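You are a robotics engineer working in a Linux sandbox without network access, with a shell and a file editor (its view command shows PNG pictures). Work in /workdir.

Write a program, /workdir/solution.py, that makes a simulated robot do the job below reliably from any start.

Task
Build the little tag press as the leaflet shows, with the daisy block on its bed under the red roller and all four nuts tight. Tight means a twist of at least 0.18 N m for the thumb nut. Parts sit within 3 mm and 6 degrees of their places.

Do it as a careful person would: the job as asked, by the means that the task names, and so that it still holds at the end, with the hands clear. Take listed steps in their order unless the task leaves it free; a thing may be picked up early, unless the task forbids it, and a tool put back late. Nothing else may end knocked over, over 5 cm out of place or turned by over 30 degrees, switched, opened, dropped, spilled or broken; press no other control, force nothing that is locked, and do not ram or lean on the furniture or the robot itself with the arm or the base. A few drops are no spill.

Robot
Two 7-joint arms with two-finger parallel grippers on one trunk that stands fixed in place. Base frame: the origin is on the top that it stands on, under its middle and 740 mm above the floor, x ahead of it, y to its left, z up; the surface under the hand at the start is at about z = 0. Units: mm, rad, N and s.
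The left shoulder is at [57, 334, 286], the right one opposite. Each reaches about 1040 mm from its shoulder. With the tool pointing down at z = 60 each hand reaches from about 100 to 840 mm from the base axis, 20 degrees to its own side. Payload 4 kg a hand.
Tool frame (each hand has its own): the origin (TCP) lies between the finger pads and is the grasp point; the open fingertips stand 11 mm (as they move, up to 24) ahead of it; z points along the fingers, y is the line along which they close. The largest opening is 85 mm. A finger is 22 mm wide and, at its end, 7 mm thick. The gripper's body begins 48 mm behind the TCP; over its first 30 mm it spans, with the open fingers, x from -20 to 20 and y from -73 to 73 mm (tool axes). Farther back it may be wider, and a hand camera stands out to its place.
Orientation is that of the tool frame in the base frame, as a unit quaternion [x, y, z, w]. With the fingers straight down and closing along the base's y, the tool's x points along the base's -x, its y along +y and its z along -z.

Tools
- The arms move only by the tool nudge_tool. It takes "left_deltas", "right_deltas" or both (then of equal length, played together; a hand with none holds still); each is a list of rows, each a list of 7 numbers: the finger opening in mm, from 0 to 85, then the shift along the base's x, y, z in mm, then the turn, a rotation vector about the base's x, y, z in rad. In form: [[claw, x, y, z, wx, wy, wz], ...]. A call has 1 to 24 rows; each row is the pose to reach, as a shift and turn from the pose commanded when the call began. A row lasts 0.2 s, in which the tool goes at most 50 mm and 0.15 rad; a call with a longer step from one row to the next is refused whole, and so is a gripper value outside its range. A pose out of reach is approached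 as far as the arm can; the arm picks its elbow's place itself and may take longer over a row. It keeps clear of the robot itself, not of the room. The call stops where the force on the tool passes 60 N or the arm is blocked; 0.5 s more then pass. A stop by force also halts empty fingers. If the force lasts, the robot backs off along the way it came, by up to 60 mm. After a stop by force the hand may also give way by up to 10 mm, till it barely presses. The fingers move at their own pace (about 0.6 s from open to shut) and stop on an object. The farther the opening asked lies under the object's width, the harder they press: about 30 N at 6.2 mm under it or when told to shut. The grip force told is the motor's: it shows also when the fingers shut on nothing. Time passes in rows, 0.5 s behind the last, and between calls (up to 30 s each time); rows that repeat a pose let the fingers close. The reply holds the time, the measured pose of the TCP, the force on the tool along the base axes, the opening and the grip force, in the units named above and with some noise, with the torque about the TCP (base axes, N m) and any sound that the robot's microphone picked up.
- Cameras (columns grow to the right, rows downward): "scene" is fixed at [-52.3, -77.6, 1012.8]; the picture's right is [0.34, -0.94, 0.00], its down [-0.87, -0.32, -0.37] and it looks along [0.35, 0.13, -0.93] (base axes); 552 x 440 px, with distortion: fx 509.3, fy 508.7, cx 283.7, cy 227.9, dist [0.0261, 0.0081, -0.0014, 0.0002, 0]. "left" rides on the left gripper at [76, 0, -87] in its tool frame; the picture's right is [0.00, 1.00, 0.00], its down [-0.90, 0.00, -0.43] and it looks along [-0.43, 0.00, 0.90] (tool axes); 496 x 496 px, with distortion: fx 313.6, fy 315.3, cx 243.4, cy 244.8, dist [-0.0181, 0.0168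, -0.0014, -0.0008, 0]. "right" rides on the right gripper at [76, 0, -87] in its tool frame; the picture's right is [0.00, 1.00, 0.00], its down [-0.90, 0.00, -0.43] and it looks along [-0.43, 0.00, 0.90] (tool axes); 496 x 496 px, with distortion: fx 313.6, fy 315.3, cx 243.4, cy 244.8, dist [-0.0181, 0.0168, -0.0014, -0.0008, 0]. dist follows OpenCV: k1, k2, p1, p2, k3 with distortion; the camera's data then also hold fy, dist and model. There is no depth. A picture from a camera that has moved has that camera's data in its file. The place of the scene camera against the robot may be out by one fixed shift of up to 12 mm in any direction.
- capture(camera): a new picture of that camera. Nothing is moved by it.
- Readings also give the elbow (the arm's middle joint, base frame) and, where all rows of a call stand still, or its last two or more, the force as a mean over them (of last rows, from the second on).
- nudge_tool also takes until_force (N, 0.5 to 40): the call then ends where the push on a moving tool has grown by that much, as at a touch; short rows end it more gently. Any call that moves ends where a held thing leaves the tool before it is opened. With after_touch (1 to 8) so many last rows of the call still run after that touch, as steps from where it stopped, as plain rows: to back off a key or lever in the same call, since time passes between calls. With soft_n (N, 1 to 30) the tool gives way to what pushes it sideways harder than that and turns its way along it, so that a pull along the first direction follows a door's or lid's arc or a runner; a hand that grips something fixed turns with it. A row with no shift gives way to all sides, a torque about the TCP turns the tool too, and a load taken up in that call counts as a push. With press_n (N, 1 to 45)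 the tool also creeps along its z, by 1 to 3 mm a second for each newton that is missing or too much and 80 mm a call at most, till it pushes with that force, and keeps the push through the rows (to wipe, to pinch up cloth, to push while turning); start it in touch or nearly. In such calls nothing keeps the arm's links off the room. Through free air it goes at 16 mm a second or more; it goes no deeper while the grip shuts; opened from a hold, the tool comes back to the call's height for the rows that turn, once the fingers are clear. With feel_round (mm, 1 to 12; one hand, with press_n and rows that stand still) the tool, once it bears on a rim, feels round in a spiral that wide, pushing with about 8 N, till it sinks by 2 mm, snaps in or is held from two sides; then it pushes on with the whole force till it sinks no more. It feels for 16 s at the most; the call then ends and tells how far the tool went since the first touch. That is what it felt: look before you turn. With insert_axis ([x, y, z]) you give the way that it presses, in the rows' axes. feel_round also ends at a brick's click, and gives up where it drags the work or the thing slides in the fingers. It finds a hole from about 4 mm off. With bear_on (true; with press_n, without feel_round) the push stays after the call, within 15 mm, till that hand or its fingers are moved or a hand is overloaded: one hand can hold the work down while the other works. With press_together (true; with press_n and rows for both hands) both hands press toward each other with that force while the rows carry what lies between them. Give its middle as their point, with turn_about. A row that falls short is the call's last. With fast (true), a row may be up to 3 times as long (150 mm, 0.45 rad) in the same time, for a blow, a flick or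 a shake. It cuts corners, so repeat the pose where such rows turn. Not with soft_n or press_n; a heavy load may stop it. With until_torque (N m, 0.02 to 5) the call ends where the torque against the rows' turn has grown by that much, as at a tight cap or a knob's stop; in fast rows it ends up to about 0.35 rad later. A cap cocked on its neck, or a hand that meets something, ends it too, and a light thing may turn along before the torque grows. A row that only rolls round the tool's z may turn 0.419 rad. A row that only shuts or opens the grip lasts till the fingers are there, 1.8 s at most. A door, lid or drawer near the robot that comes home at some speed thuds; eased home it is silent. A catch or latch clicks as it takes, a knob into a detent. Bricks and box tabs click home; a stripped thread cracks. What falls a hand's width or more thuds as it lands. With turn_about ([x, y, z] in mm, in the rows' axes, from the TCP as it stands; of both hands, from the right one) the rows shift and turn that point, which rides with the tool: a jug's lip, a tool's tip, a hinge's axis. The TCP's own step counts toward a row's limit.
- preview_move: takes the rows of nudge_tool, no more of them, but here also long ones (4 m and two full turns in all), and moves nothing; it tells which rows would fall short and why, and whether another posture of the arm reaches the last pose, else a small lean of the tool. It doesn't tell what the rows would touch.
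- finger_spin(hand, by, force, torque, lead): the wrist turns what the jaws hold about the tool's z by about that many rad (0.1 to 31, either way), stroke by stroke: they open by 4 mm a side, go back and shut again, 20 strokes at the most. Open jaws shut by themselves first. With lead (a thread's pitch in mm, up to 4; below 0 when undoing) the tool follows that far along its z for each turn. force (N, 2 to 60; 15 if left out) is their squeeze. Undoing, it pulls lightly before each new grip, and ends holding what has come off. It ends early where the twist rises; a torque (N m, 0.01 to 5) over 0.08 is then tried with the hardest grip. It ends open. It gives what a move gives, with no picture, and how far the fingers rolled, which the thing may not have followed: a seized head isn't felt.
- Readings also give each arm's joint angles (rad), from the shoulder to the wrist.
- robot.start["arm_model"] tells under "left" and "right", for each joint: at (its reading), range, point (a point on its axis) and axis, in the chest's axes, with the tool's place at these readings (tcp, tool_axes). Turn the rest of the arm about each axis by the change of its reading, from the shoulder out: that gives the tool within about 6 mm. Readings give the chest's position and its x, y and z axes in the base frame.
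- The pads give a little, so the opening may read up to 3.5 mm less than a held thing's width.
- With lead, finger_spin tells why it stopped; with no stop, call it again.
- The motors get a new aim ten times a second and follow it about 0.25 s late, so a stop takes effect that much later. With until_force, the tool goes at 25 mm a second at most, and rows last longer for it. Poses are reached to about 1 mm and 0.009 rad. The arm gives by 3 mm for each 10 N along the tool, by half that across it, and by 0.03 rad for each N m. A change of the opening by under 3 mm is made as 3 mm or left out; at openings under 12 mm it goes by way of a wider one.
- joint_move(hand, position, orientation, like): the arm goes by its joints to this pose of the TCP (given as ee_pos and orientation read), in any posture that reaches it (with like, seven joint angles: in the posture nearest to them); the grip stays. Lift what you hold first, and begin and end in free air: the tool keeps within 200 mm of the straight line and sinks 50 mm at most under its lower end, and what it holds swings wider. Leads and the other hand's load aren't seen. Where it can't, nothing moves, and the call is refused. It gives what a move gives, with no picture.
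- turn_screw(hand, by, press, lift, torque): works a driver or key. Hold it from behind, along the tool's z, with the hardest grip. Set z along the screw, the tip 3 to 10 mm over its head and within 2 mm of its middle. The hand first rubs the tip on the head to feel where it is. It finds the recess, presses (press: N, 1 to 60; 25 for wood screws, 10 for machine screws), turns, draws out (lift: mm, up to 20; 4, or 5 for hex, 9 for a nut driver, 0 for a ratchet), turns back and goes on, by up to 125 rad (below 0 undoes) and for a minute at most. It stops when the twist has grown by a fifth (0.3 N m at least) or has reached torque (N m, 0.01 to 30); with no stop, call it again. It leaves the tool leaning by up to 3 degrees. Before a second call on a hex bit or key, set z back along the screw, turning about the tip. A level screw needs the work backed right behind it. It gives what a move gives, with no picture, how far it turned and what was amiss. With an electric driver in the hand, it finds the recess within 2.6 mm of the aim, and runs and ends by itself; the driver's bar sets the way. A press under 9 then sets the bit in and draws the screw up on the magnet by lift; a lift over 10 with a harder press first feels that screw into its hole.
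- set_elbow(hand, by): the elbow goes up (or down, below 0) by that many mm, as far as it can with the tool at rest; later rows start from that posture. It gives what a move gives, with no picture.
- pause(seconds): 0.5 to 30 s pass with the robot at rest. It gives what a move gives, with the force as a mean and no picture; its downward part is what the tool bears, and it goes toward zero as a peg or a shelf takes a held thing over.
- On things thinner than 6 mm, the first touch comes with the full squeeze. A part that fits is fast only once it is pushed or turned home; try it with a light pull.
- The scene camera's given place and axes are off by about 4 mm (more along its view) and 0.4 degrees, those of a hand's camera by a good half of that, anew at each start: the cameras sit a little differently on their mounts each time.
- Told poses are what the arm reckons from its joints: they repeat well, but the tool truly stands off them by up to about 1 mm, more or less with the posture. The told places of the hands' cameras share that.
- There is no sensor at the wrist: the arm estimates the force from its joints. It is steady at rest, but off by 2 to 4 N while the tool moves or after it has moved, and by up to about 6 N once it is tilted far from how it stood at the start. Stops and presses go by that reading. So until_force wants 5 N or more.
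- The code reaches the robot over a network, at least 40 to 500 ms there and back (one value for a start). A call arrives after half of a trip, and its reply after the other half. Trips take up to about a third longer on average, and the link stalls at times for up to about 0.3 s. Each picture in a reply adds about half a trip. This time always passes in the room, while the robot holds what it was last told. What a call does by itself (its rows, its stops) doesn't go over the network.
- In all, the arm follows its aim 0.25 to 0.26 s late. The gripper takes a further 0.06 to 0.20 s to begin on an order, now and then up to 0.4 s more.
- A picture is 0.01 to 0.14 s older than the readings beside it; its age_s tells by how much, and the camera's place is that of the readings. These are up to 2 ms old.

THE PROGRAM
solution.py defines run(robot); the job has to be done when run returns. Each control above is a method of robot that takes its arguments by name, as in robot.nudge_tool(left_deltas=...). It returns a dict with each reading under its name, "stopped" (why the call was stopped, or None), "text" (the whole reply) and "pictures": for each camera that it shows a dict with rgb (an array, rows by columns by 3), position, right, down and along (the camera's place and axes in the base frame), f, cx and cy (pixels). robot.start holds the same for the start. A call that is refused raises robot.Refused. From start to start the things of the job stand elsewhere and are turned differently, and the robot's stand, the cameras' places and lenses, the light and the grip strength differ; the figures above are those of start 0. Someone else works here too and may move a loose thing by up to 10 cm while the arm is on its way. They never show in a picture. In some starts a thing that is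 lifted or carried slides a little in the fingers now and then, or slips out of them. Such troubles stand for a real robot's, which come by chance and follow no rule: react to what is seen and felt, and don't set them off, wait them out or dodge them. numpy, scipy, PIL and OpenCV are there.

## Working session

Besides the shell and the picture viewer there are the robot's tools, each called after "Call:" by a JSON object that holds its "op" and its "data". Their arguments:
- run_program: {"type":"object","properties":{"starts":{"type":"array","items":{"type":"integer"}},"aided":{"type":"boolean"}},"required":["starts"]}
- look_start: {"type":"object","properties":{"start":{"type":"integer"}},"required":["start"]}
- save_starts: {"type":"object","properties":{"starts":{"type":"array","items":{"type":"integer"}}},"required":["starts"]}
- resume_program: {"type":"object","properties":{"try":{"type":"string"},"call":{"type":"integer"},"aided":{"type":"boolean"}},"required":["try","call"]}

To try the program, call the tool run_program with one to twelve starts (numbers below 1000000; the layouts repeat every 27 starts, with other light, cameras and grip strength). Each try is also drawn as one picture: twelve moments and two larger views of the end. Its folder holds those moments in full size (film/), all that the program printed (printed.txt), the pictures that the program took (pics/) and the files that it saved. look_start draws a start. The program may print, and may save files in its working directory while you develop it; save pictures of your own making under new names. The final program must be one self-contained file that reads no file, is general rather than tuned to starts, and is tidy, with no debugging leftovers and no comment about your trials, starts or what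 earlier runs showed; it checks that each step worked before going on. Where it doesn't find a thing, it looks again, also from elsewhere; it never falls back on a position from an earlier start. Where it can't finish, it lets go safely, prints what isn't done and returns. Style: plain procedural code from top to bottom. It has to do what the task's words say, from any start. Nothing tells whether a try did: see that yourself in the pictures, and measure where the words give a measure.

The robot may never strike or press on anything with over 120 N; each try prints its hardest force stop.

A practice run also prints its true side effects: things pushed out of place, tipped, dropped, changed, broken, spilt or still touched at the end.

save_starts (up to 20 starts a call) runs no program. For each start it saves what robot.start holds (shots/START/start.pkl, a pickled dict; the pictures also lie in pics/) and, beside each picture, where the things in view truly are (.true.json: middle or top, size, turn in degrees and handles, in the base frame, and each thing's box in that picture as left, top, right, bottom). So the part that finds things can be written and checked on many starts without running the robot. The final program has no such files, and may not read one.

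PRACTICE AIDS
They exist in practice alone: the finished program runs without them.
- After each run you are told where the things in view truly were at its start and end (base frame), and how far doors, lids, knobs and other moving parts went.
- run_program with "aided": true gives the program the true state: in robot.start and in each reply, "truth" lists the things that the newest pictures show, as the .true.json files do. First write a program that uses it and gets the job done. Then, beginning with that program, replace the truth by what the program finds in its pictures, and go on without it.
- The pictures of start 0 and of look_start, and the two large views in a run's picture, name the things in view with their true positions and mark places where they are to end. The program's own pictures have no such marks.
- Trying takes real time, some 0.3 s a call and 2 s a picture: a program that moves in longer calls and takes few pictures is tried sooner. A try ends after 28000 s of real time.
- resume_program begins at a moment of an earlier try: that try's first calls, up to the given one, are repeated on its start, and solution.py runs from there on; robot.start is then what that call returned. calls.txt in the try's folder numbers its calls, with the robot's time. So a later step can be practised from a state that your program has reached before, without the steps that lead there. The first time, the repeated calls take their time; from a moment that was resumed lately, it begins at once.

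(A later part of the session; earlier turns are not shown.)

```bash
cd /workdir; cat src/a_head.py src/b_shapes.py src/c_camera.py
```

```text
"""Builds the tag press step by step, as its leaflet shows.

Every part is a small solid model. The hand cameras find the parts by colour and then measure them by
fitting the models' edges to the picture: on the table, in the fingers and on the press.
Poses are 4 x 4 matrices in the base frame, in mm and rad.
"""
import contextlib
import functools
import heapq
import itertools

import cv2
import numpy as np
from scipy.ndimage import gaussian_filter, map_coordinates, maximum_filter
from scipy.sparse import csr_matrix
from scipy.sparse.csgraph import dijkstra
from scipy.spatial import cKDTree
from scipy.spatial.transform import Rotation

PI = np.pi
BOTH = (-1, 1)
HANDS = ("left", "right")
UP = np.array([0.0, 0.0, 1.0])

state = {}


class Unfinished(Exception):
    """The job can't go on."""


class Slipped(Exception):
    """The fingers have lost their load."""


# ---------------------------------------------------------------- poses

def pose(shift=(0, 0, 0), turn=(0, 0, 0)):
    result = np.eye(4)
    result[:3, :3] = cv2.Rodrigues(np.array(turn, float))[0]
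    result[:3, 3] = shift
    return result


def flat(x, y, yaw=0.0, z=0.0):
    return pose((x, y, z), (0, 0, yaw))


def inverse(frame):
    return np.linalg.inv(frame)


def apply(frame, points):
    return np.asarray(points) @ frame[:3, :3].T + frame[:3, 3]


def raised(frame, height):
    return pose((0, 0, height)) @ frame


def yaw_of(frame):
    return np.arctan2(frame[1, 0], frame[0, 0])


def turn_between(start, end):
    return Rotation.from_matrix(end[:3, :3] @ start[:3, :3].T).as_rotvec()


def distance(one, other):
    return np.linalg.norm(one[:3, 3] - other[:3, 3])


def unit(vectors):
    return vectors / (np.linalg.norm(vectors, axis=-1, keepdims=True) + 1e-12)


def wrap(angle):
    return (angle + PI) % (2 * PI) - PI


def pointing_down(x, y, z, yaw):
    """A tool pose with the fingers straight down; the camera looks toward the direction yaw."""
    return flat(x, y, yaw, z) @ pose(turn=(0, PI, 0))


# ---------------------------------------------------------------- solid models
# A piece is (convex solids, edge samples). A solid is (planes, corners). An edge sample is a row of: point,
# tangent, the normals of the two faces that meet there, and a radius if it stands for the outline of a rod.

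def lifted(points, axis, height):
    return np.insert(np.atleast_2d(points).astype(float), axis, height, axis=1)


def edge(start, end, normal, other_normal, gap, radius=0.0):
    start, end = np.ravel(start), np.ravel(end)
    count = max(1, round(np.linalg.norm(end - start) / gap))
    rest = [*unit(end - start), *normal, *other_normal, radius]
    return [[*(start + (k + 0.5) / count * (end - start)), *rest] for k in range(count)]


def prism(corners, axis, span, gap=2.0):
    corners = np.array(corners, float)
    sides = unit(np.roll(corners, -1, 0) - corners)[:, ::-1] * (1, -1)
    sides *= np.sign(((corners - corners.mean(0)) * sides).sum(1))[:, None]
    normals, cap = lifted(sides, axis, 0), np.eye(3)[axis]
    low, high = lifted(corners, axis, min(span)), lifted(corners, axis, max(span))
    planes = np.vstack([np.c_[normals, (sides * corners).sum(1)], [*cap, max(span)], [*-cap, -min(span)]])
    samples = []
    for k in range(len(corners)):
        samples += edge(high[k - 1], high[k], normals[k - 1], cap, gap)
        samples += edge(low[k - 1], low[k], normals[k - 1], -cap, gap)
        samples += edge(low[k], high[k], normals[k], normals[k - 1], gap)
    return [(planes, np.vstack([low, high]))], samples


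def box(xs, ys, zs, gap=2.0):
    return prism([(xs[0], ys[0]), (xs[1], ys[0]), (xs[1], ys[1]), (xs[0], ys[1])], 2, zs, gap)


def circle(count):
    angles = np.arange(count) * 2 * PI / count
    return np.c_[np.cos(angles), np.sin(angles)]


def ring(middle, radius, axis, height, facing=1, rim=False):
    """A circle on a face: the mouth of a hole, or the rim of a rod."""
    spokes = circle(max(12, round(3.5 * radius)))
    cap = np.eye(3)[axis] * facing
    rows = zip(lifted(middle + radius * spokes, axis, height), lifted(spokes[:, ::-1] * (-1, 1), axis, 0),
               lifted(spokes, axis, 0))
    return [], [[*point, *tangent, *(spoke if rim else cap), *cap, 0] for point, tangent, spoke in rows]


def rod(middle, radius, axis, span, gap=2.0, rims=True):
    solids, _ = prism(middle + radius * circle(12), axis, span, 1e3)
    low, high = sorted(span)
    samples = []
    for side, height in zip(BOTH, (low, high)):
        samples += edge(lifted(middle, axis, low), lifted(middle, axis, high), [0] * 3, [0] * 3, gap, side * radius)
        samples += ring(middle, radius, axis, height, side, True)[1] if rims else []
    return solids, samples


def surface(solids, gap):
    """Points spread over the faces of these solids."""
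    points = []
    for _, corners in solids:
        low, high = np.split(corners, 2)
        outline = np.vstack([np.linspace(start, end, int(np.linalg.norm(end - start) / gap) + 1, endpoint=False)
                             for start, end in zip(low, np.roll(low, -1, 0))])
        centre, rise = low.mean(0), high[0] - low[0]
        points += [outline + part * rise for part in np.linspace(0, 1, int(np.linalg.norm(rise) / gap) + 2)]
        for part in np.arange(1, 0, -gap / np.linalg.norm(outline - centre, axis=1).max())[1:]:
            points += [centre + part * (outline - centre), centre + part * (outline - centre) + rise]
    points = np.vstack(points)
    return points[np.unique(np.round(points / (0.7 * gap)), axis=0, return_index=True)[1]]


def model(pieces, gap=6.0):
    """Joins pieces, leaving out the edges that lie inside or flush with another piece."""
    solids = [solid for piece in pieces for solid in piece[0]]
    edges = np.array([row for piece in pieces for row in piece[1]])
    points, first, second = edges[:, :3], edges[:, 6:9], edges[:, 9:12]
    cosine = (first * second).sum(1, keepdims=True)
    covered = np.zeros(len(edges), bool)
    for one, other in ((first, second), (second, first)):
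        probes = points + 0.1 * one - 0.1 * (other - cosine * one)
        for planes, _ in solids:
            covered |= np.all(probes @ planes[:, :3].T < planes[:, 3] - 1e-6, axis=1) & (edges[:, 12] == 0)
    corners = np.vstack([corners for _, corners in solids])
    middle = (corners.min(0) + corners.max(0)) / 2
    return {"solids": solids, "edges": edges[~covered], "corners": corners, "middle": middle,
            "half": corners.max(0) - middle, "radius": np.linalg.norm(corners - middle, axis=1).max(),
            "cloud": surface(solids, gap)}


def guide_block(height, web):
    """A block whose flanges slide over a side frame; web is what the axle's notch leaves of its middle."""
    pieces = [box((-5.5, 5.5), (-11, 11), web)]
    for a in BOTH:
        pieces.append(box((a * 5.5, a * 10.5), (-11, 11), (0, height)))
        pieces += [box((a * 10.5, a * 15), (b * 8.7, b * 11), (0, height)) for b in BOTH]
    return model(pieces)


def make_models():
    """Each part has its origin under its middle as it stands upright; the rollers' origin is on their axis."""
    base = [box((-99.7, 99.7), (-69.7, 69.7), (0, 16), 4)]
    frame = [box((-5.6, 5.6), (-8, 8), (0, 15))]
    bar = [box((-37, 37), (-8, 8), (0, 10))]
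    bed = [box((-80, 80), (-28, 28), (0, 10), 3)]
    rubber = [rod((0, 0), 16, 0, (-37.5, 37.5)), rod((0, 0), 5, 0, (-64, 64), 3, False)]
    for a in BOTH:
        base.append(box((a * 56.4, a * 67.7), (-30.6, 30.6), (16, 52), 3))
        for b in BOTH:
            base += [box((a * 56.4, a * 67.7), (b * 30.6, b * 34), (16, 58), 3),
                     rod((a * STUD[0], b * STUD[1]), 2.9, 2, (16, 136.5), 3, False),
                     ring((a * STUD[0], b * STUD[1]), 2, 2, STUD_TOP)]
        frame += [prism([(a * 37, 0), (a * 37, 100), (a * 12.8, 100), (a * 11.2, 97), (a * 11.2, 0)], 1, (-8, 8)),
                  prism([(a * 11.2, 0), (a * 11.2, 30), (a * 7.8, 30), (a * 5.6, 27.8), (a * 5.6, 0)], 1, (-8, 8)),
                  box((-19.5, 19.5), (a * 8, a * 14), (0, 3.5)), ring((a * STUD[0], 0), 3.65, 2, 100)]
        bar += [ring((a * STUD[0], 0), 3.8, 2, 10), ring((a * STUD[0], 0), 3.8, 2, 0, -1)]
        bed += [box((a * 25.8, a * 28.5), (-22.4, 22.4), (10, 14)), box((-25.8, 25.8), (a * 19.9, a * 22.4), (10, 14))]
        rubber.append(rod((0, 0), 14, 0, (a * 64, a * 80)))
    petal = np.array([(4, 0), (7.4, 3.5), (11.8, 3.5), (15.4, 0), (11.8, -3.5), (7.4, -3.5)])
    petals = [prism(petal @ [[c, s], [-s, c]], 2, (15, 17.5), 4) for c, s in circle(6)]
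    return {
        "base": model(base, 9), "frame": model(frame), "bar": model(bar), "bed": model(bed), "rubber": model(rubber),
        "steel": model([rod((0, 0), 14.7, 0, (-36.5, 36.5)), rod((0, 0), 7.5, 0, (-40, 40)),
                        rod((0, 0), 4.8, 0, (-58, 58), 1.5)]),
        "daisy": model([box((-25, 25), (-19, 19), (0, 15))] + petals),
        "bearing": guide_block(50.5, (0, 44.5)),
        "pressure": guide_block(18.7, (4, 18.7)),
        "nut": model([rod((0, 0), 12.85, 2, (5, 15)), rod((0, 0), 8, 2, (0, 5)),
                      ring((0, 0), 3.1, 2, 15), ring((0, 0), 3.1, 2, 0, -1)]),
        "rest": model([box((-35, 35), (-60, 60), (0, 8), 4)], 9),
        "leaflet": model([prism([(0, 2), (2.5, 0), (152.5, 261), (150, 263)], 1, (-210, 210), 8)], 16),
        "easels": model([prism([(10, 0), (150, 245), (200, 0)], 1, (-210, 210), 1e3),
                         prism([(225, 0), (255, 275), (300, 275), (460, 0)], 1, (-340, 340), 1e3)], 25),
        "stand": model([rod((0, 0), 50, 2, (0, 90), 1e3), box((-110, 80), (-28, 28), (90, 115), 1e3),
                        prism([(-25, 115), (22, 115), (-160, 800), (-207, 800)], 1, (-22, 22), 1e3),
                        *(rod((60, a * 330), 49, 2, (0, 335), 1e3) for a in BOTH)], 16),
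    }


STUD = (27.0, 50.0)
STUD_TOP = 138.0
MODELS = make_models()


# ---------------------------------------------------------------- cameras and edge fitting

MOUNT = np.array([[0, -0.90264, -0.43040, 75.8], [1, 0, 0, 0], [0, -0.43040, 0.90264, -86.3], [0, 0, 0, 1]])
PAD_EDGES = [((11, 49.5, -23), (11, 49.5, 3), 12), ((11, 44.4, -23), (11, 44.4, 3), 12),
             ((9.5, 45, 10.6), (9.5, 48, 10.6), 8), ((11, 45, -25.7), (11, 48.3, -25.7), 6),
             ((-4, 42.5, 11.05), (4, 42.5, 11.05), 10), ((-10.25, 42.5, -10), (-10.25, 42.5, 2), 10)]


def fingertip(opening):
    """How far the fingertips stand ahead of the TCP."""
    return np.interp(opening, (0, 16, 30, 45, 56, 66, 74, 85), (24, 23.8, 23, 21.3, 19.3, 17, 14.7, 11))


def finger_solids(opening):
    """The fingers as they hide things from their hand's camera, in the tool frame."""
    inner, tip = opening / 2, fingertip(opening)
    pieces = [box((-22, 22), (-40, 40), (-70, -46), 1e3)]
    for a in BOTH:
        pieces += [box((-12, 12), (a * (inner - 0.4), a * (inner + 9)), (tip - 39, tip + 0.8), 1e3),
                   box((-9, 9), (a * (inner + 7), a * (inner + 16)), (tip - 39, tip - 4), 1e3),
                   box((-20, 20), (a * (inner * 0.6), a * 75), (-70, tip - 41), 1e3)]
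    return {"solids": [piece[0][0] for piece in pieces]}


def make_view(picture, camera):
    return {"rgb": picture["rgb"], "camera": camera, "focal": np.array([picture["f"], picture["fy"]]),
            "centre": np.array([picture["cx"], picture["cy"]]), "dist": np.array(picture["dist"], float),
            "image": cv2.GaussianBlur(picture["rgb"].astype(np.float32), (0, 0), 0.7), "blockers": []}


def hand_view(picture, position, opening, mount):
    tool = np.eye(4)
    axes = np.column_stack([picture["right"], picture["down"], picture["along"]]) @ MOUNT[:3, :3].T
    tool[:3, :3], tool[:3, 3] = Rotation.from_matrix(axes).as_matrix(), position
    view = make_view(picture, tool @ mount)
    view.update(tool=tool, opening=opening, blockers=[(finger_solids(opening), tool)])
    return view


def project(view, points):
    local = (np.asarray(points) - view["camera"][:3, 3]) @ view["camera"][:3, :3]
    depth = np.maximum(local[..., 2], 1.0)
    x, y = local[..., 0] / depth, local[..., 1] / depth
    k1, k2, p1, p2 = view["dist"][:4]
    square = np.minimum(x * x + y * y, 4.0)
    gain = 1 + k1 * square + k2 * square ** 2
    bent = np.stack([x * gain + 2 * p1 * x * y + p2 * (square + 2 * x * x),
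                     y * gain + 2 * p2 * x * y + p1 * (square + 2 * y * y)], -1)
    return bent * view["focal"] + view["centre"]


def on_level(view, pixels, height):
    """Where the rays through these pixels meet the level plane at that height."""
    matrix = np.array([[view["focal"][0], 0, view["centre"][0]], [0, view["focal"][1], view["centre"][1]], [0, 0, 1]])
    straight = cv2.undistortPoints(np.reshape(pixels, (-1, 1, 2)).astype(float), matrix, view["dist"])[:, 0]
    rays = np.c_[straight, np.ones(len(straight))] @ view["camera"][:3, :3].T
    eye = view["camera"][:3, 3]
    return eye + rays * ((height - eye[2]) / np.minimum(rays[:, 2:], -0.02))


def in_picture(view, pixels, border=3):
    return np.all((pixels >= border) & (pixels < np.array(view["rgb"].shape[1::-1]) - border), axis=-1)


def sample(image, pixels):
    pixels = np.asarray(pixels, np.float32)
    return cv2.remap(image, pixels[..., 0], pixels[..., 1], cv2.INTER_CUBIC, borderMode=cv2.BORDER_REPLICATE)


def hidden(points, eye, things):
    """Which points are hidden from the eye by these (model, pose) pairs."""
    result = np.zeros(len(points), bool)
    for shape, frame in things:
        back = inverse(frame)
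        local, local_eye = apply(back, points), apply(back, eye)
        for planes, _ in shape["solids"]:
            at_point = planes[:, 3:] - 0.12 - planes[:, :3] @ local.T
            at_eye = (planes[:, 3] - 0.12 - planes[:, :3] @ local_eye)[:, None]
            rate = at_point - at_eye
            along = at_point / np.where(np.abs(rate) < 1e-9, 1e-9, rate)
            result |= np.where(rate < 0, along, 0).max(0).clip(0) < np.where(rate >= 0, along, 1).min(0).clip(None, 1)
    return result


def silhouette(view, things):
    """A mask of the pixels that these (model, pose) pairs cover."""
    mask = np.zeros(view["rgb"].shape[:2], np.uint8)
    for shape, frame in things:
        for _, corners in shape["solids"]:
            corners = apply(frame, corners)
            depth = (corners - view["camera"][:3, 3]) @ view["camera"][:3, 2] - 20
            if depth.min() < 0:
                front, back = np.nonzero(np.outer(depth > 0, depth <= 0))
                part = (depth[front] / (depth[front] - depth[back]))[:, None]
                corners = np.vstack([corners[depth > 0], corners[front] + part * (corners[back] - corners[front])])
            if len(corners):
                pixels = np.round(np.clip(project(view, corners), -9000, 9000) * 4).astype(np.int32)
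                cv2.fillConvexPoly(mask, cv2.convexHull(pixels), 1, shift=2)
    return mask


def edge_points(edges, frame, eye):
    """The edge samples in the base frame, a rod's outline set to where the eye sees it."""
    points, tangents, radius = apply(frame, edges[:, :3]), edges[:, 3:6] @ frame[:3, :3].T, edges[:, 12:]
    toward = eye - points
    toward -= tangents * (toward * tangents).sum(1, keepdims=True)
    sine = radius / np.maximum(np.linalg.norm(toward, axis=1, keepdims=True), 20)
    toward = unit(toward)
    return points + radius * (np.sqrt(1 - sine ** 2) * np.cross(tangents, toward) + sine * toward), tangents


def edge_pixels(view, points, tangents):
    """Pixels, edge normals in the picture, and pixels per mm along the edge."""
    pixels = project(view, points)
    run = project(view, points + 0.1 * tangents) - pixels
    return pixels, unit(run)[:, ::-1] * (-1, 1), np.linalg.norm(run, axis=1) * 10


def visible_edges(view, shape, frame, others=()):
    edges, eye = shape["edges"], view["camera"][:3, 3]
    points, tangents = edge_points(edges, frame, eye)
    pixels, _, stretch = edge_pixels(view, points, tangents)
    scale = view["focal"][0] / np.linalg.norm(points - eye, axis=1)
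    keep = in_picture(view, pixels) & (stretch > 0.2 * scale)
    keep[keep] = ~hidden(points[keep], eye, [(shape, frame), *others, *view["blockers"]])
    return edges[keep]


def nearest_edge(view, pixels, normals, reach):
    """For each sample: how far along its normal the picture has an edge, and how strong that is."""
    steps = np.arange(-reach - 1.5, reach + 1.51, 0.5)
    line = pixels[:, None] + steps[None, :, None] * normals[:, None]
    sideways = (normals[:, ::-1] * (-1, 1))[:, None]
    profile = sum(sample(view["image"], line + k * sideways) for k in (-1, 0, 1)) / 3
    slope = np.linalg.norm(profile[:, 2:] - profile[:, :-2], axis=2)
    before, here, after, steps = slope[:, :-2], slope[:, 1:-1], slope[:, 2:], steps[2:-2]
    peaks = (here >= before) & (here > after) & (here > 2.5)
    merit = np.where(peaks, np.sqrt(here) * np.exp(-0.5 * (steps / reach) ** 2), 0)
    best = (np.arange(len(pixels)), merit.argmax(1))
    offset = steps[best[1]] + 0.25 * (before - after)[best] / np.minimum((before - 2 * here + after)[best], -1e-6)
    return np.where(peaks[best], offset, reach), np.where(peaks[best], here[best], 0)


def crowded(pixels, normals):
    """Which samples have a second edge running so close by that the two blur into one."""
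    one, other = cKDTree(pixels).query_pairs(4, output_type="ndarray").T
    apart = np.abs(((pixels[one] - pixels[other]) * normals[one]).sum(1))
    close = (np.abs((normals[one] * normals[other]).sum(1)) > 0.9) & (apart > 0.7) & (apart < 2.6)
    result = np.zeros(len(pixels), bool)
    result[one[close]] = result[other[close]] = True
    return result


def edge_errors(view, seen, things, axes, reach):
    """For the seen edge samples: how their pixels move with the axes, their offsets, weights, and which are found."""
    eye, along = view["camera"][:3, 3], view["camera"][:3, 2]
    samples = [edge_points(edges, frame, eye) for edges, (_, frame) in zip(seen, things)]
    points, tangents = (np.vstack(column) for column in zip(*samples))
    pixels, normals, _ = edge_pixels(view, points, tangents)
    offset, strength = nearest_edge(view, pixels, normals, reach)
    trust = np.minimum(strength / 15, 1) ** 2 / (1 + (offset / (0.3 * reach)) ** 2)
    if reach <= 3:
        trust[crowded(pixels, normals)] *= 0.15
    depth = ((points - eye) @ along)[:, None]
    across = normals @ view["camera"][:3, :2].T
    slope = view["focal"][0] / depth * (across - along * ((points - eye) * across).sum(1, keepdims=True) / depth)
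    rows = np.c_[slope @ axes[:3, :3], np.cross(points - axes[:3, 3], slope) @ axes[:3, :3]]
    return rows, offset, trust, (np.abs(offset) < 0.9) & (strength > 4)


def fit(views, things, spread, axes=None, others=(), reaches=(6, 4, 3, 2, 2, 1.5)):
    """Moves (model, pose) pairs as one body till their edges lie on those in the pictures.

    spread is how far they may be off along and about the axes. Returns the motion, the share of the
    visible edge samples that were found, and the number of those samples.
    """
    axes = pose(things[0][1][:3, 3]) if axes is None else axes
    change, motion, weights = np.zeros(6), np.eye(4), 1 / np.array(spread, float) ** 2
    for step, reach in enumerate(reaches):
        moved = [(shape, motion @ frame) for shape, frame in things]
        if step in (0, 3):
            seen = [[visible_edges(view, *thing, [*moved[:k], *moved[k + 1:], *others])
                     for k, thing in enumerate(moved)] for view in views]
        errors = [edge_errors(view, edges, moved, axes, reach)
                  for view, edges in zip(views, seen) if sum(map(len, edges)) >= 12]
        if not errors:
            return motion, 0.0, 0
        rows, offset, trust, found = map(np.concatenate, zip(*errors))
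        change += np.linalg.solve(rows.T @ (rows * trust[:, None]) + np.diag(weights),
                                  rows.T @ (trust * offset) - weights * change)
        motion = axes @ pose(change[:3], change[3:]) @ inverse(axes)
    return motion, float(found.mean()), len(found)


def best_fit(views, things, starts, spread, axes, others, enough=1.0):
    """Fits from several starts, given as motions along the axes, since near edges can be taken for each other.

    Returns the best share of edges found, and the motion that gives it.
    """
    fits = []
    for start in starts:
        start = axes @ start @ inverse(axes)
        motion, share, count = fit(views, [(shape, start @ frame) for shape, frame in things], spread, axes, others)
        fits.append((share * min(1, count / 25), motion @ start))
        if fits[-1][0] > enough:
            break
    return max(fits, key=lambda entry: entry[0])


def calibrate(view):
    """The camera's true place on its hand, from where it sees the open fingers' pads, and how well they fit."""
    rows = [row for a in BOTH for start, end, count in PAD_EDGES
            for row in edge(np.multiply(start, (1, a, 1)), np.multiply(end, (1, a, 1)), UP, UP,
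                            np.linalg.norm(np.subtract(end, start)) / count)]
    pads = {"solids": [], "edges": np.array(rows)}
    view = {**view, "camera": MOUNT, "blockers": []}
    points = pads["edges"][:, :3]
    _, normals, _ = edge_pixels(view, points, pads["edges"][:, 3:6])
    across = np.arange(-4.5, 4.6, 0.4)
    shifts = np.array(list(itertools.product(across, across, np.arange(-9, 9.1, 1.0)))) @ MOUNT[:3, :3].T
    pixels = project(view, points + shifts[:, None])
    contrast = np.linalg.norm(sample(view["image"], pixels + normals) - sample(view["image"], pixels - normals), axis=2)
    rough = pose(shifts[np.sqrt(contrast).mean(1).argmax()])
    motion, share, _ = fit([view], [(pads, rough)], (5, 5, 5, 1e-4, 1e-4, 0.003), pose(), (), (2.5, 2, 2, 1.5, 1.5))
    return inverse(motion @ rough) @ MOUNT, share
```

```bash
cd /workdir; cat src/d_find.py src/e_arm.py
```

```text
# ---------------------------------------------------------------- finding things in pictures

# Ranges of warmth, pinkness and brightness, as log ratios to the table's colour.
COLOURS = {
    "table": ((-0.08, 0.08), (-0.07, 0.07), (-0.7, 0.5)), "base": ((0.06, 0.3), (-0.08, 0.08), (-2, -0.25)),
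    "frame": ((0.25, 0.88), (0.28, 1), (-1.3, 0.5)), "rubber": ((0.8, 1.6), (0.3, 0.9), (-1.5, 0.3)),
    "bearing": ((0.2, 0.58), (-0.16, 0.02), (-0.75, 0.6)), "pressure": ((0.13, 0.42), (-0.1, 0.1), (-2.5, -0.4)),
    "bar": ((0.09, 0.36), (-0.09, 0.07), (-0.45, 0.9)), "steel": ((0.09, 0.42), (-0.06, 0.17), (-0.7, 0.9)),
    "bed": ((0.16, 0.42), (-0.08, 0.05), (-0.05, 0.8)), "daisy": ((0.42, 1), (-0.27, -0.02), (-0.9, 0.4)),
    "nut": ((0.45, 2.2), (-1.2, -0.21), (-1.4, 0.8)),
}


def tones(view):
    """The picture as warmth, pinkness and brightness against the table, the bluest large thing in it."""
    if "tones" not in view:
        logs = np.log(view["image"] + 4)
        grid = np.mgrid[4:logs.shape[1]:8, 4:logs.shape[0]:8].reshape(2, -1).T
        ground = on_level(view, grid, 0)
        near = (np.abs(ground[:, 0] - 435) < 430) & (np.abs(ground[:, 1]) < 600)
        shown = silhouette(view, view["blockers"])[grid[:, 1], grid[:, 0]] == 0
        colours = logs[grid[:, 1], grid[:, 0]][shown & near if (shown & near).sum() > 200 else shown]
        colours = colours[colours.mean(1) > np.percentile(colours.mean(1), 15)]
        order = np.argsort(colours[:, 2] - colours[:, 0])
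        logs -= np.median(colours[order[int(0.75 * len(order)):int(0.97 * len(order))]], 0)
        view["tones"] = logs @ np.array([[1, 1, 1 / 3], [0, -2, 1 / 3], [-1, 1, 1 / 3]], np.float32)
    return view["tones"]


def colour_map(view, kind, others=()):
    """1 where the picture has this kind's colour, -1 where it has not, 0 where the fingers or these others show."""
    low, high = np.transpose(COLOURS[kind])
    mask = cv2.inRange(tones(view), low, high)
    if kind in ("base", "pressure"):
        mask |= cv2.inRange(tones(view), (-0.2, -0.15, -5), (0.45, 0.15, -0.9))
    result = cv2.medianBlur(mask, 3) / np.float32(127.5) - 1
    result[silhouette(view, [*view["blockers"], *others]) > 0] = 0
    return result


def window(view, colours, kind, frame, size=72):
    """A small view round a thing, and the colour map as that view sees it."""
    middle = apply(frame, MODELS[kind]["middle"])
    scale = 0.3 * size * np.linalg.norm(middle - view["camera"][:3, 3]) / (view["focal"][0] * MODELS[kind]["radius"])
    offset = size / 2 - scale * project(view, middle)
    small = cv2.warpAffine(colours, np.c_[scale * np.eye(2), offset], (size, size))
    return {**view, "focal": view["focal"] * scale, "centre": view["centre"] * scale + offset, "rgb": small}, small


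def stencil(view, kind, frame):
    """Weights that are positive on a thing's coloured body and negative on a rim round it."""
    solids = MODELS[kind]["solids"]
    inside = silhouette(view, [({"solids": solids[:1] if kind == "rubber" else solids}, frame)])
    rim = cv2.dilate(inside, np.ones((7, 7), np.uint8)) - inside
    return np.float32(0.6 * inside / max(inside.sum(), 1) - 0.4 * rim / max(rim.sum(), 1))


def colour_match(view, colours, kind, frame):
    small_view, small = window(view, colours, kind, frame)
    return float((stencil(small_view, kind, frame) * small).sum())


def slide_onto_colour(view, colours, kind, frame):
    """Shifts a thing level to where its silhouette best covers its colour. Returns the match and the pose."""
    small_view, small = window(view, colours, kind, frame)
    scores = cv2.matchTemplate(np.pad(small, 14), stencil(small_view, kind, frame), cv2.TM_CCORR)
    _, best, _, corner = cv2.minMaxLoc(scores)
    middle = apply(frame, MODELS[kind]["middle"])
    moved = on_level(small_view, project(small_view, middle) + corner - 14, middle[2])[0]
    return best, pose(moved - middle) @ frame


def settle(view, kind, frame, others=(), slack=4.0, lean=1e-4):
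    """Fits a resting thing to the picture. Returns its pose and the share of its edges that were found."""
    middle = pose(apply(frame, MODELS[kind]["middle"]))
    spin = 1e-4 if kind == "nut" and abs(frame[2, 2]) > 0.9 else slack / 40
    spread = (slack, slack, 0.02 + 30 * lean, lean, lean, spin)
    scale = view["focal"][0] / distance(middle, view["camera"])
    reach = np.clip(slack * scale, 2.5, 8)
    motion, share, count = fit([view], [(MODELS[kind], frame)], spread, middle, others,
                               (reach, 0.7 * reach, max(0.5 * reach, 2), 2, 2, 1.5))
    return motion @ frame, share * min(1, count / 40)


def patches(colours):
    """The area and centre of each coloured patch, also of those that hang on another by a thin neck."""
    found = []
    for neck in (1, 5, 11):
        mask = cv2.morphologyEx(np.uint8(colours > 0), cv2.MORPH_OPEN, np.ones((neck, neck), np.uint8))
        _, _, boxes, centres = cv2.connectedComponentsWithStats(mask)
        for area, centre in zip(boxes[1:, 4], centres[1:]):
            if area > 25 and all(np.linalg.norm(centre - other) > 0.4 * area ** 0.5 for _, other in found):
                found.append((area, centre))
    return found


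def sightings(view, kind, rests, others=(), wanted=lambda place: True):
    """Things of this kind that the picture may show, in these resting poses, as (merit, pose), the best first."""
    colours, shape = colour_map(view, kind, others), MODELS[kind]
    found = []
    for area, centre in patches(colours):
        for rest in rests:
            height = apply(rest, shape["middle"])[2]
            place = on_level(view, centre, height)[0]
            scale = view["focal"][0] / np.linalg.norm(place - view["camera"][:3, 3])
            if not (0.12 < area / (scale * shape["radius"]) ** 2 < 9 and wanted(place)):
                continue
            standing = abs(rest[2, 2]) > 0.9
            yaws = [0] if kind == "nut" and standing else np.arange(0, PI if standing else 2 * PI, PI / 12)
            centred = pose(-apply(rest, shape["middle"])) @ rest
            tried = [slide_onto_colour(view, colours, kind, pose(place, yaw * UP) @ centred) for yaw in yaws]
            for match, frame in sorted(tried, key=lambda entry: -entry[0])[:2]:
                if match > 0.3:
                    frame = slide_onto_colour(view, colours, kind, frame)[1]
                    frame, share = settle(view, kind, frame, others)
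                    found.append((share * colour_match(view, colours, kind, frame), frame))
    return sorted(found, key=lambda entry: -entry[0])


def well_shown(view, kind, frame, others=()):
    """Whether most of a thing would be in this picture."""
    points = apply(frame, MODELS[kind]["edges"][::7, :3])
    shown = in_picture(view, project(view, points)) & ((points - view["camera"][:3, 3]) @ view["camera"][:3, 2] > 30)
    return shown.mean() > 0.7 and (shown & ~hidden(points, view["camera"][:3, 3], [*view["blockers"], *others])).mean() > 0.7


def best_sightings(views, kind, rests, others=(), wanted=lambda place: True):
    """The sightings of a kind in several pictures, each judged in all pictures that should show it."""
    found = sorted((entry for view in views for entry in sightings(view, kind, rests, others, wanted)),
                   key=lambda entry: -entry[0])
    colours = [colour_map(view, kind, others) for view in views]
    judged = []
    for merit, frame in found:
        if merit < 0.35 * found[0][0] or any(distance(frame, other) < 15 for _, other in judged):
            continue
        merits = [merit]
        for view, colour in zip(views, colours):
            if well_shown(view, kind, frame, others):
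                fitted, share = settle(view, kind, frame, others)
                merits.append(max(share * colour_match(view, colour, kind, fitted), 0))
        judged.append(((max(merits) + sum(merits[1:]) / (len(merits) - 0.5)) / 2, frame))
    return sorted(judged, key=lambda entry: -entry[0])


def colour_volume(views, kind, corner, size, others):
    """Rates the voxels of a box from -1 to 1 by how well the pictures agree that this kind's colour is there."""
    points = corner + VOXEL * np.moveaxis(np.indices(size), 0, -1).reshape(size[0], -1, 3)
    twins = [thing for thing in others if thing[0] is MODELS[kind]]
    votes = []
    for view in views:
        pixels = project(view, points)
        ahead = (points - view["camera"][:3, 3]) @ view["camera"][:3, 2] > 50
        votes.append(sample(colour_map(view, kind, twins), pixels).clip(-1, 1) * (in_picture(view, pixels) & ahead))
    likely = np.max(votes, 0) > 0.3
    for view, vote in zip(views, votes):
        vote[likely] *= ~hidden(points[likely], view["camera"][:3, 3], others)
    return np.where(likely, np.mean(votes + np.minimum(votes, 0), 0).clip(-1, 1), -1).reshape(size)


def coloured_body(kind):
    """Some points of a part that have its colour, about the part's middle."""
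    cloud = MODELS[kind]["cloud"] - MODELS[kind]["middle"]
    cloud = cloud[np.abs(cloud[:, 0]) < 38] if kind in ("steel", "rubber") else cloud
    return cloud[np.random.default_rng(0).permutation(len(cloud))[:120]]


def poses_in_volume(volume, corner, kind, middle):
    """Poses of any tilt near a middle that put a part where the volume is rated best, by a random climb."""
    random, body, shape = np.random.default_rng(0), 0.92 * coloured_body(kind), MODELS[kind]
    turns, middles = Rotation.random(3000, random).as_matrix(), middle + random.normal(0, shape["radius"] / 6, (3000, 3))
    ratings = np.full(len(turns), -np.inf)
    for stride in np.geomspace(0.3, 0.03, 40):
        new_turns = Rotation.from_rotvec(random.normal(0, stride, middles.shape)).as_matrix() @ turns
        new_middles = middles + random.normal(0, 16 * stride, middles.shape)
        cells = (new_turns @ body.T + (new_middles - corner)[:, :, None]) / VOXEL
        new_ratings = map_coordinates(volume, cells.swapaxes(0, 1), order=1, cval=-1).mean(1)
        better = new_ratings > ratings
        turns[better], middles[better], ratings[better] = new_turns[better], new_middles[better], new_ratings[better]
        kept = np.argsort(-ratings)[:max(300, int(0.8 * len(ratings)))]
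        turns, middles, ratings = turns[kept], middles[kept], ratings[kept]
    spreads = (turns * (shape["half"] / shape["radius"]) ** 2) @ turns.swapaxes(1, 2)
    features = np.c_[spreads.reshape(-1, 9) / 0.06, middles / 5]
    chosen = []
    for k in np.flatnonzero(ratings > max(0.05, ratings[0] - 0.25)):
        if len(chosen) < 16 and all(np.linalg.norm(features[k] - features[other]) > 1 for other in chosen):
            chosen.append(k)
    return [pose(middles[k], Rotation.from_matrix(turns[k]).as_rotvec()) @ pose(turn=(flip, 0, 0)) @ pose(-shape["middle"])
            for k in chosen for flip in (0, PI)]


def coloured_places(views, kind, near, reach, others):
    """The colour volume round a place, its corner, and the middles of its clumps, the best first."""
    corner = np.array([near[0] - reach, near[1] - reach, 0])
    volume = colour_volume(views, kind, corner, (2 * reach // VOXEL, 2 * reach // VOXEL, 200 // VOXEL), others)
    sigma = MODELS[kind]["radius"] / (2.5 * VOXEL)
    density = gaussian_filter(np.maximum(volume - 0.3, 0), sigma, mode="constant")
    peaks = np.argwhere((density == maximum_filter(density, 7)) & (density > max(0.01, 0.25 * density.max())))
    return volume, corner, sorted(corner + VOXEL * peaks, key=lambda peak: -density[tuple((peak - corner).astype(int) // VOXEL)])


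def evidence(views, kind, frame, others):
    """How far the edges found outweigh those missed, and the share found times the share of right colour."""
    weight = found = count = coloured = 0
    points = apply(frame, coloured_body(kind) + MODELS[kind]["middle"])
    for view in views:
        motion, share, samples = fit([view], [(MODELS[kind], frame)], (1, 1, 1, 0.004, 0.004, 0.01), None, others, (2.5, 2, 1.5))
        pixels = project(view, apply(motion, points))
        shown = in_picture(view, pixels) & ~hidden(points, view["camera"][:3, 3], [*others, *view["blockers"]])
        coloured += (sample(colour_map(view, kind), pixels[None])[0][shown] > 0).sum()
        weight, found, count = weight + shown.sum(), found + share * samples, count + samples
    return found - 0.5 * count, found / max(count, 60) * min(1, 0.3 + coloured / max(weight, 1))


def fit_freely(views, kind, frame, others):
    middle = pose(apply(frame, MODELS[kind]["middle"]))
    for reaches in ((8, 6, 5, 4, 3, 3), (4, 3, 2.5, 2, 2, 2)):
        frame = fit(views, [(MODELS[kind], frame)], (4, 4, 4, 0.15, 0.15, 0.15), middle, others, reaches)[0] @ frame
    return frame


def seen_through(views, points):
    """For each point: 1 if some picture shows the table behind it, -1 if they show only other things, else 0."""
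    bare, covered = np.zeros(points.shape[:-1], bool), np.zeros(points.shape[:-1], bool)
    for view in views:
        pixels = project(view, points)
        ahead = (points - view["camera"][:3, 3]) @ view["camera"][:3, 2] > 50
        colour = sample(colour_map(view, "table"), pixels) * (in_picture(view, pixels) & ahead)
        bare |= colour > 0.5
        covered |= colour < -0.5
    return np.where(bare, 1, -covered.astype(int))


def cell_of(points):
    """The indices into the ground map of these places."""
    cells = np.round((np.asarray(points)[..., :2] - GROUND[0, 0, :2]) / CELL).astype(int)
    return tuple(np.moveaxis(np.clip(cells, 0, np.array(GROUND.shape[:2]) - 1), -1, 0))


def fit_leaflet(views, rough):
    """The share of the leaflet's edges that the pictures show near a rough pose, and its pose there."""
    near = sorted(views, key=lambda view: len(visible_edges(view, MODELS["leaflet"], rough)))[-3:]
    offsets = itertools.product((0, 10, 20), (-14, 0, 14), (-0.04, 0, 0.04), near)
    fitted = [settle(view, "leaflet", rough @ flat(x, y, yaw), slack=8)[0] for x, y, yaw, view in offsets]
    return max(((np.mean([settle(view, "leaflet", frame, slack=2)[1] for view in near]), frame) for frame in fitted),
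               key=lambda entry: entry[0])


def find_leaflet(views, base):
    """The pose of the leaflet's foot edge, x pointing away from the base, with nothing tall between the two."""
    ranges = np.arange(0, 2 * PI, 0.05), np.arange(90, 450, 8), np.arange(-450, 451, 12)
    yaws, ahead, aside = (axis.ravel() for axis in np.meshgrid(*ranges))
    forward = np.c_[np.cos(yaws), np.sin(yaws)]
    sideways = forward[:, ::-1] * (-1, 1)
    feet = base[:2, 3] + ahead[:, None] * forward + aside[:, None] * sideways
    scores = np.zeros(len(feet))
    for height in (0, 80, 160):
        clear = seen_through(views, GROUND + height * UP)
        probes = [(14, y, -1) for y in range(-195, 196, 39)] + [(-14, y, 1) for y in range(-195, 196, 39)]
        probes += [(x, a * y, sign) for x in (14, 35) for a in BOTH for y, sign in ((196, -1), (226, 1))]
        probes += [(x, y, 1) for x in (-80, -160) for y in range(-195, 196, 78) if height]
        for x, y, sign in probes:
            seen = clear[cell_of(feet + (x + height * LEAFLET_LEAN) * forward + y * sideways)]
            scores += sign * (np.minimum(seen, 0) if x < -50 else seen)
    candidates = []
    for _ in range(3):
        best = scores.argmax()
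        share, frame = fit_leaflet(views, flat(*feet[best], yaws[best]))
        candidates.append((scores[best] + 40 * share, frame))
        scores[(np.linalg.norm(feet - feet[best], axis=1) < 100) & (np.abs(wrap(yaws - yaws[best])) < 0.4)] = -np.inf
    note("leaflet", [(round(rating), vec(frame)[[0, 1, 5]].round().tolist()) for rating, frame in candidates])  #DEV
    return max(candidates, key=lambda entry: entry[0])[1]


CELL, VOXEL = 5, 4
GROUND = np.dstack([*np.mgrid[-150:1100:CELL, -800:800:CELL], np.zeros((1250 // CELL, 1600 // CELL))])
LEAFLET_LEAN = 150 / 263


# ---------------------------------------------------------------- the arms

UPPER_ARM, FOREARM, WRIST = 420.8, 314.4, 309.5
SIDE = {"left": 1, "right": -1}
SWIVELS = (0.3, 0.0, 0.6, -0.3)


def shoulder(hand):
    point = state["start"]["arm_model"][hand]["point"]
    return np.add(state["start"]["chest position"], (point[0][0], point[0][1], point[1][2]))


def euler_angles(matrices):
    return [np.arctan2(matrices[:, 1, 2], matrices[:, 0, 2]), np.arccos(np.clip(matrices[:, 2, 2], -1, 1)),
            np.arctan2(matrices[:, 2, 1], -matrices[:, 2, 0])]


def swivelled(hand, tools, swivel):
    """For tool poses with the elbow swung outward by swivel: joint angles, elbow, and room to the joints' limits."""
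    side, root = SIDE[hand], shoulder(hand)
    lines = tools[:, :3, 3] - WRIST * tools[:, :3, 2] - root
    span = np.linalg.norm(lines, axis=1, keepdims=True)
    length, lines = np.clip(span, 150, UPPER_ARM + FOREARM - 1), unit(lines)
    along = (UPPER_ARM ** 2 - FOREARM ** 2 + length ** 2) / (2 * length)
    upward = unit(UP - lines[:, 2:] * lines)
    outward = np.cos(swivel) * upward + np.sin(swivel) * side * np.cross(upward, lines)
    upper = (along * lines + np.sqrt(UPPER_ARM ** 2 - along ** 2) * outward) / UPPER_ARM
    lower = (length * lines - UPPER_ARM * upper) / FOREARM
    hinge = unit(np.cross(upper, lower))
    first = euler_angles(np.stack([np.cross(hinge, upper), hinge, upper], 2))
    last = euler_angles(np.stack([np.cross(hinge, lower), hinge, lower], 1) @ tools[:, :3, :3] * (-1, -1, 1))
    bend = np.arccos(np.clip((upper * lower).sum(1), -1, 1))
    joints = np.column_stack([*first, bend, *last]) * (-side, 1, side, 1, side, 1, side)
    low, high = np.transpose(state["start"]["arm_model"][hand]["range"])
    stretch = (UPPER_ARM + FOREARM - 8 - span[:, 0]) / 100
    return joints, root + UPPER_ARM * upper, np.minimum(np.minimum(joints - low, high - joints).min(1), stretch)


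def postures(hand, tools):
    """The roomiest posture for each tool pose: joint angles, elbow, and room to the limits (below 0: out of reach)."""
    tools = np.reshape(tools, (-1, 4, 4))
    joints, elbows, rooms = map(np.array, zip(*(swivelled(hand, tools, swivel) for swivel in SWIVELS)))
    best = np.minimum(rooms, 0.25).argmax(0), np.arange(len(tools))
    return joints[best], elbows[best], np.minimum(rooms[best], rooms[1, :] + 0.2)


def command(name, **arguments):
    reply = getattr(state["robot"], name)(**arguments)
    if "left_ee_pos" in reply:
        state["reply"] = reply
        if state["load"] and ("left the tool" in str(reply["stopped"]) or reading(state["hand"], "opening") < 8):
            raise Slipped
    return reply


def reading(hand, name):
    return state["reply"][f"{hand}_{name}"]


def tool_pose(hand):
    return pose(reading(hand, "ee_pos"), Rotation.from_quat(reading(hand, "orientation")).as_rotvec())


def look(hand):
    picture = command("capture", camera=hand)["pictures"][hand]
    return {**hand_view(picture, reading(hand, "ee_pos"), reading(hand, "opening"), state["mount"][hand]), "hand": hand}


def swing_to(hand, tool):
    """Goes by the joints to a pose high in free air. Tells whether the tool came there."""
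    try:
        command("joint_move", hand=hand, position=tool[:3, 3].tolist(), like=postures(hand, tool)[0][0].tolist(),
                orientation=Rotation.from_matrix(tool[:3, :3]).as_quat().tolist())
    except state["robot"].Refused:
        return False
    return distance(tool_pose(hand), tool) < 15


def between(start, end, parts):
    """Poses at these parts of the straight way from start to end."""
    turn, shift, attitude = turn_between(start, end), end[:3, 3] - start[:3, 3], pose(-start[:3, 3]) @ start
    return [pose(start[:3, 3] + shift * part, turn * part) @ attitude for part in parts]


def as_rows(start, poses, claw):
    return [[float(claw), *(goal[:3, 3] - start[:3, 3]).tolist(), *turn_between(start, goal).tolist()] for goal in poses]


def in_steps(poses, step, turn):
    """Evenly spaced poses along these corners, at most step mm and turn rad apart."""
    spans = [max(distance(a, b) / step, np.linalg.norm(turn_between(a, b)) / turn, 1e-6) for a, b in zip(poses, poses[1:])]
    marks = np.interp(np.linspace(0, sum(spans), int(sum(spans)) + 2)[1:], np.cumsum([0, *spans]), range(len(poses)))
    legs = np.minimum(marks.astype(int), len(spans) - 1)
    return [between(poses[leg], poses[leg + 1], [mark - leg])[0] for leg, mark in zip(legs, marks)]


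def move(hand, goals, step=40.0, **options):
    """Goes through these poses in straight lines. Tells whether the tool came to the last one."""
    poses = [tool_pose(hand)]
    poses += in_steps([*poses, *goals], step, 0.125)
    while len(poses) > 1:
        count = 1 + sum(1 for _ in itertools.takewhile(
            lambda tool: np.linalg.norm(turn_between(poses[0], tool)) < 0.9, poses[2:24]))
        rows = as_rows(poses[0], poses[1:count + 1] + [poses[count]], state["claw"][hand])
        reply = command("nudge_tool", **{hand + "_deltas": rows}, **options)
        poses = poses[count:]
        off = inverse(poses[0]) @ tool_pose(hand)
        if reply["stopped"] or distance(off, pose()) > 5 or np.linalg.norm(turn_between(off, pose())) > 0.06:
            note("move ends", extras(reply), vec(off))  #DEV
            return False
        if not options and step > 30:
            raise_elbow(hand)
    return True


def raise_elbow(hand, allowed=35):
    """Brings the elbow, which sinks as the tool turns, back to its planned height. Tells whether it had sunk."""
    sunk = postures(hand, tool_pose(hand))[1][0, 2] - reading(hand, "elbow")[2]
    if sunk > allowed:
        before = tool_pose(hand), np.array(reading(hand, "elbow")), state["reply"]["t"]  #DEV
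        command("set_elbow", hand=hand, by=float(sunk))
        note("elbow up", sunk, np.array(reading(hand, "elbow")) - before[1], vec(inverse(before[0]) @ tool_pose(hand)), state["reply"]["t"] - before[2])  #DEV
    return sunk > allowed


def set_claw(hand, opening):
    state["claw"][hand] = float(np.clip(opening, 0, 85))
    command("nudge_tool", **{hand + "_deltas": [[state["claw"][hand], 0, 0, 0, 0, 0, 0]]})
    return reading(hand, "opening")
```

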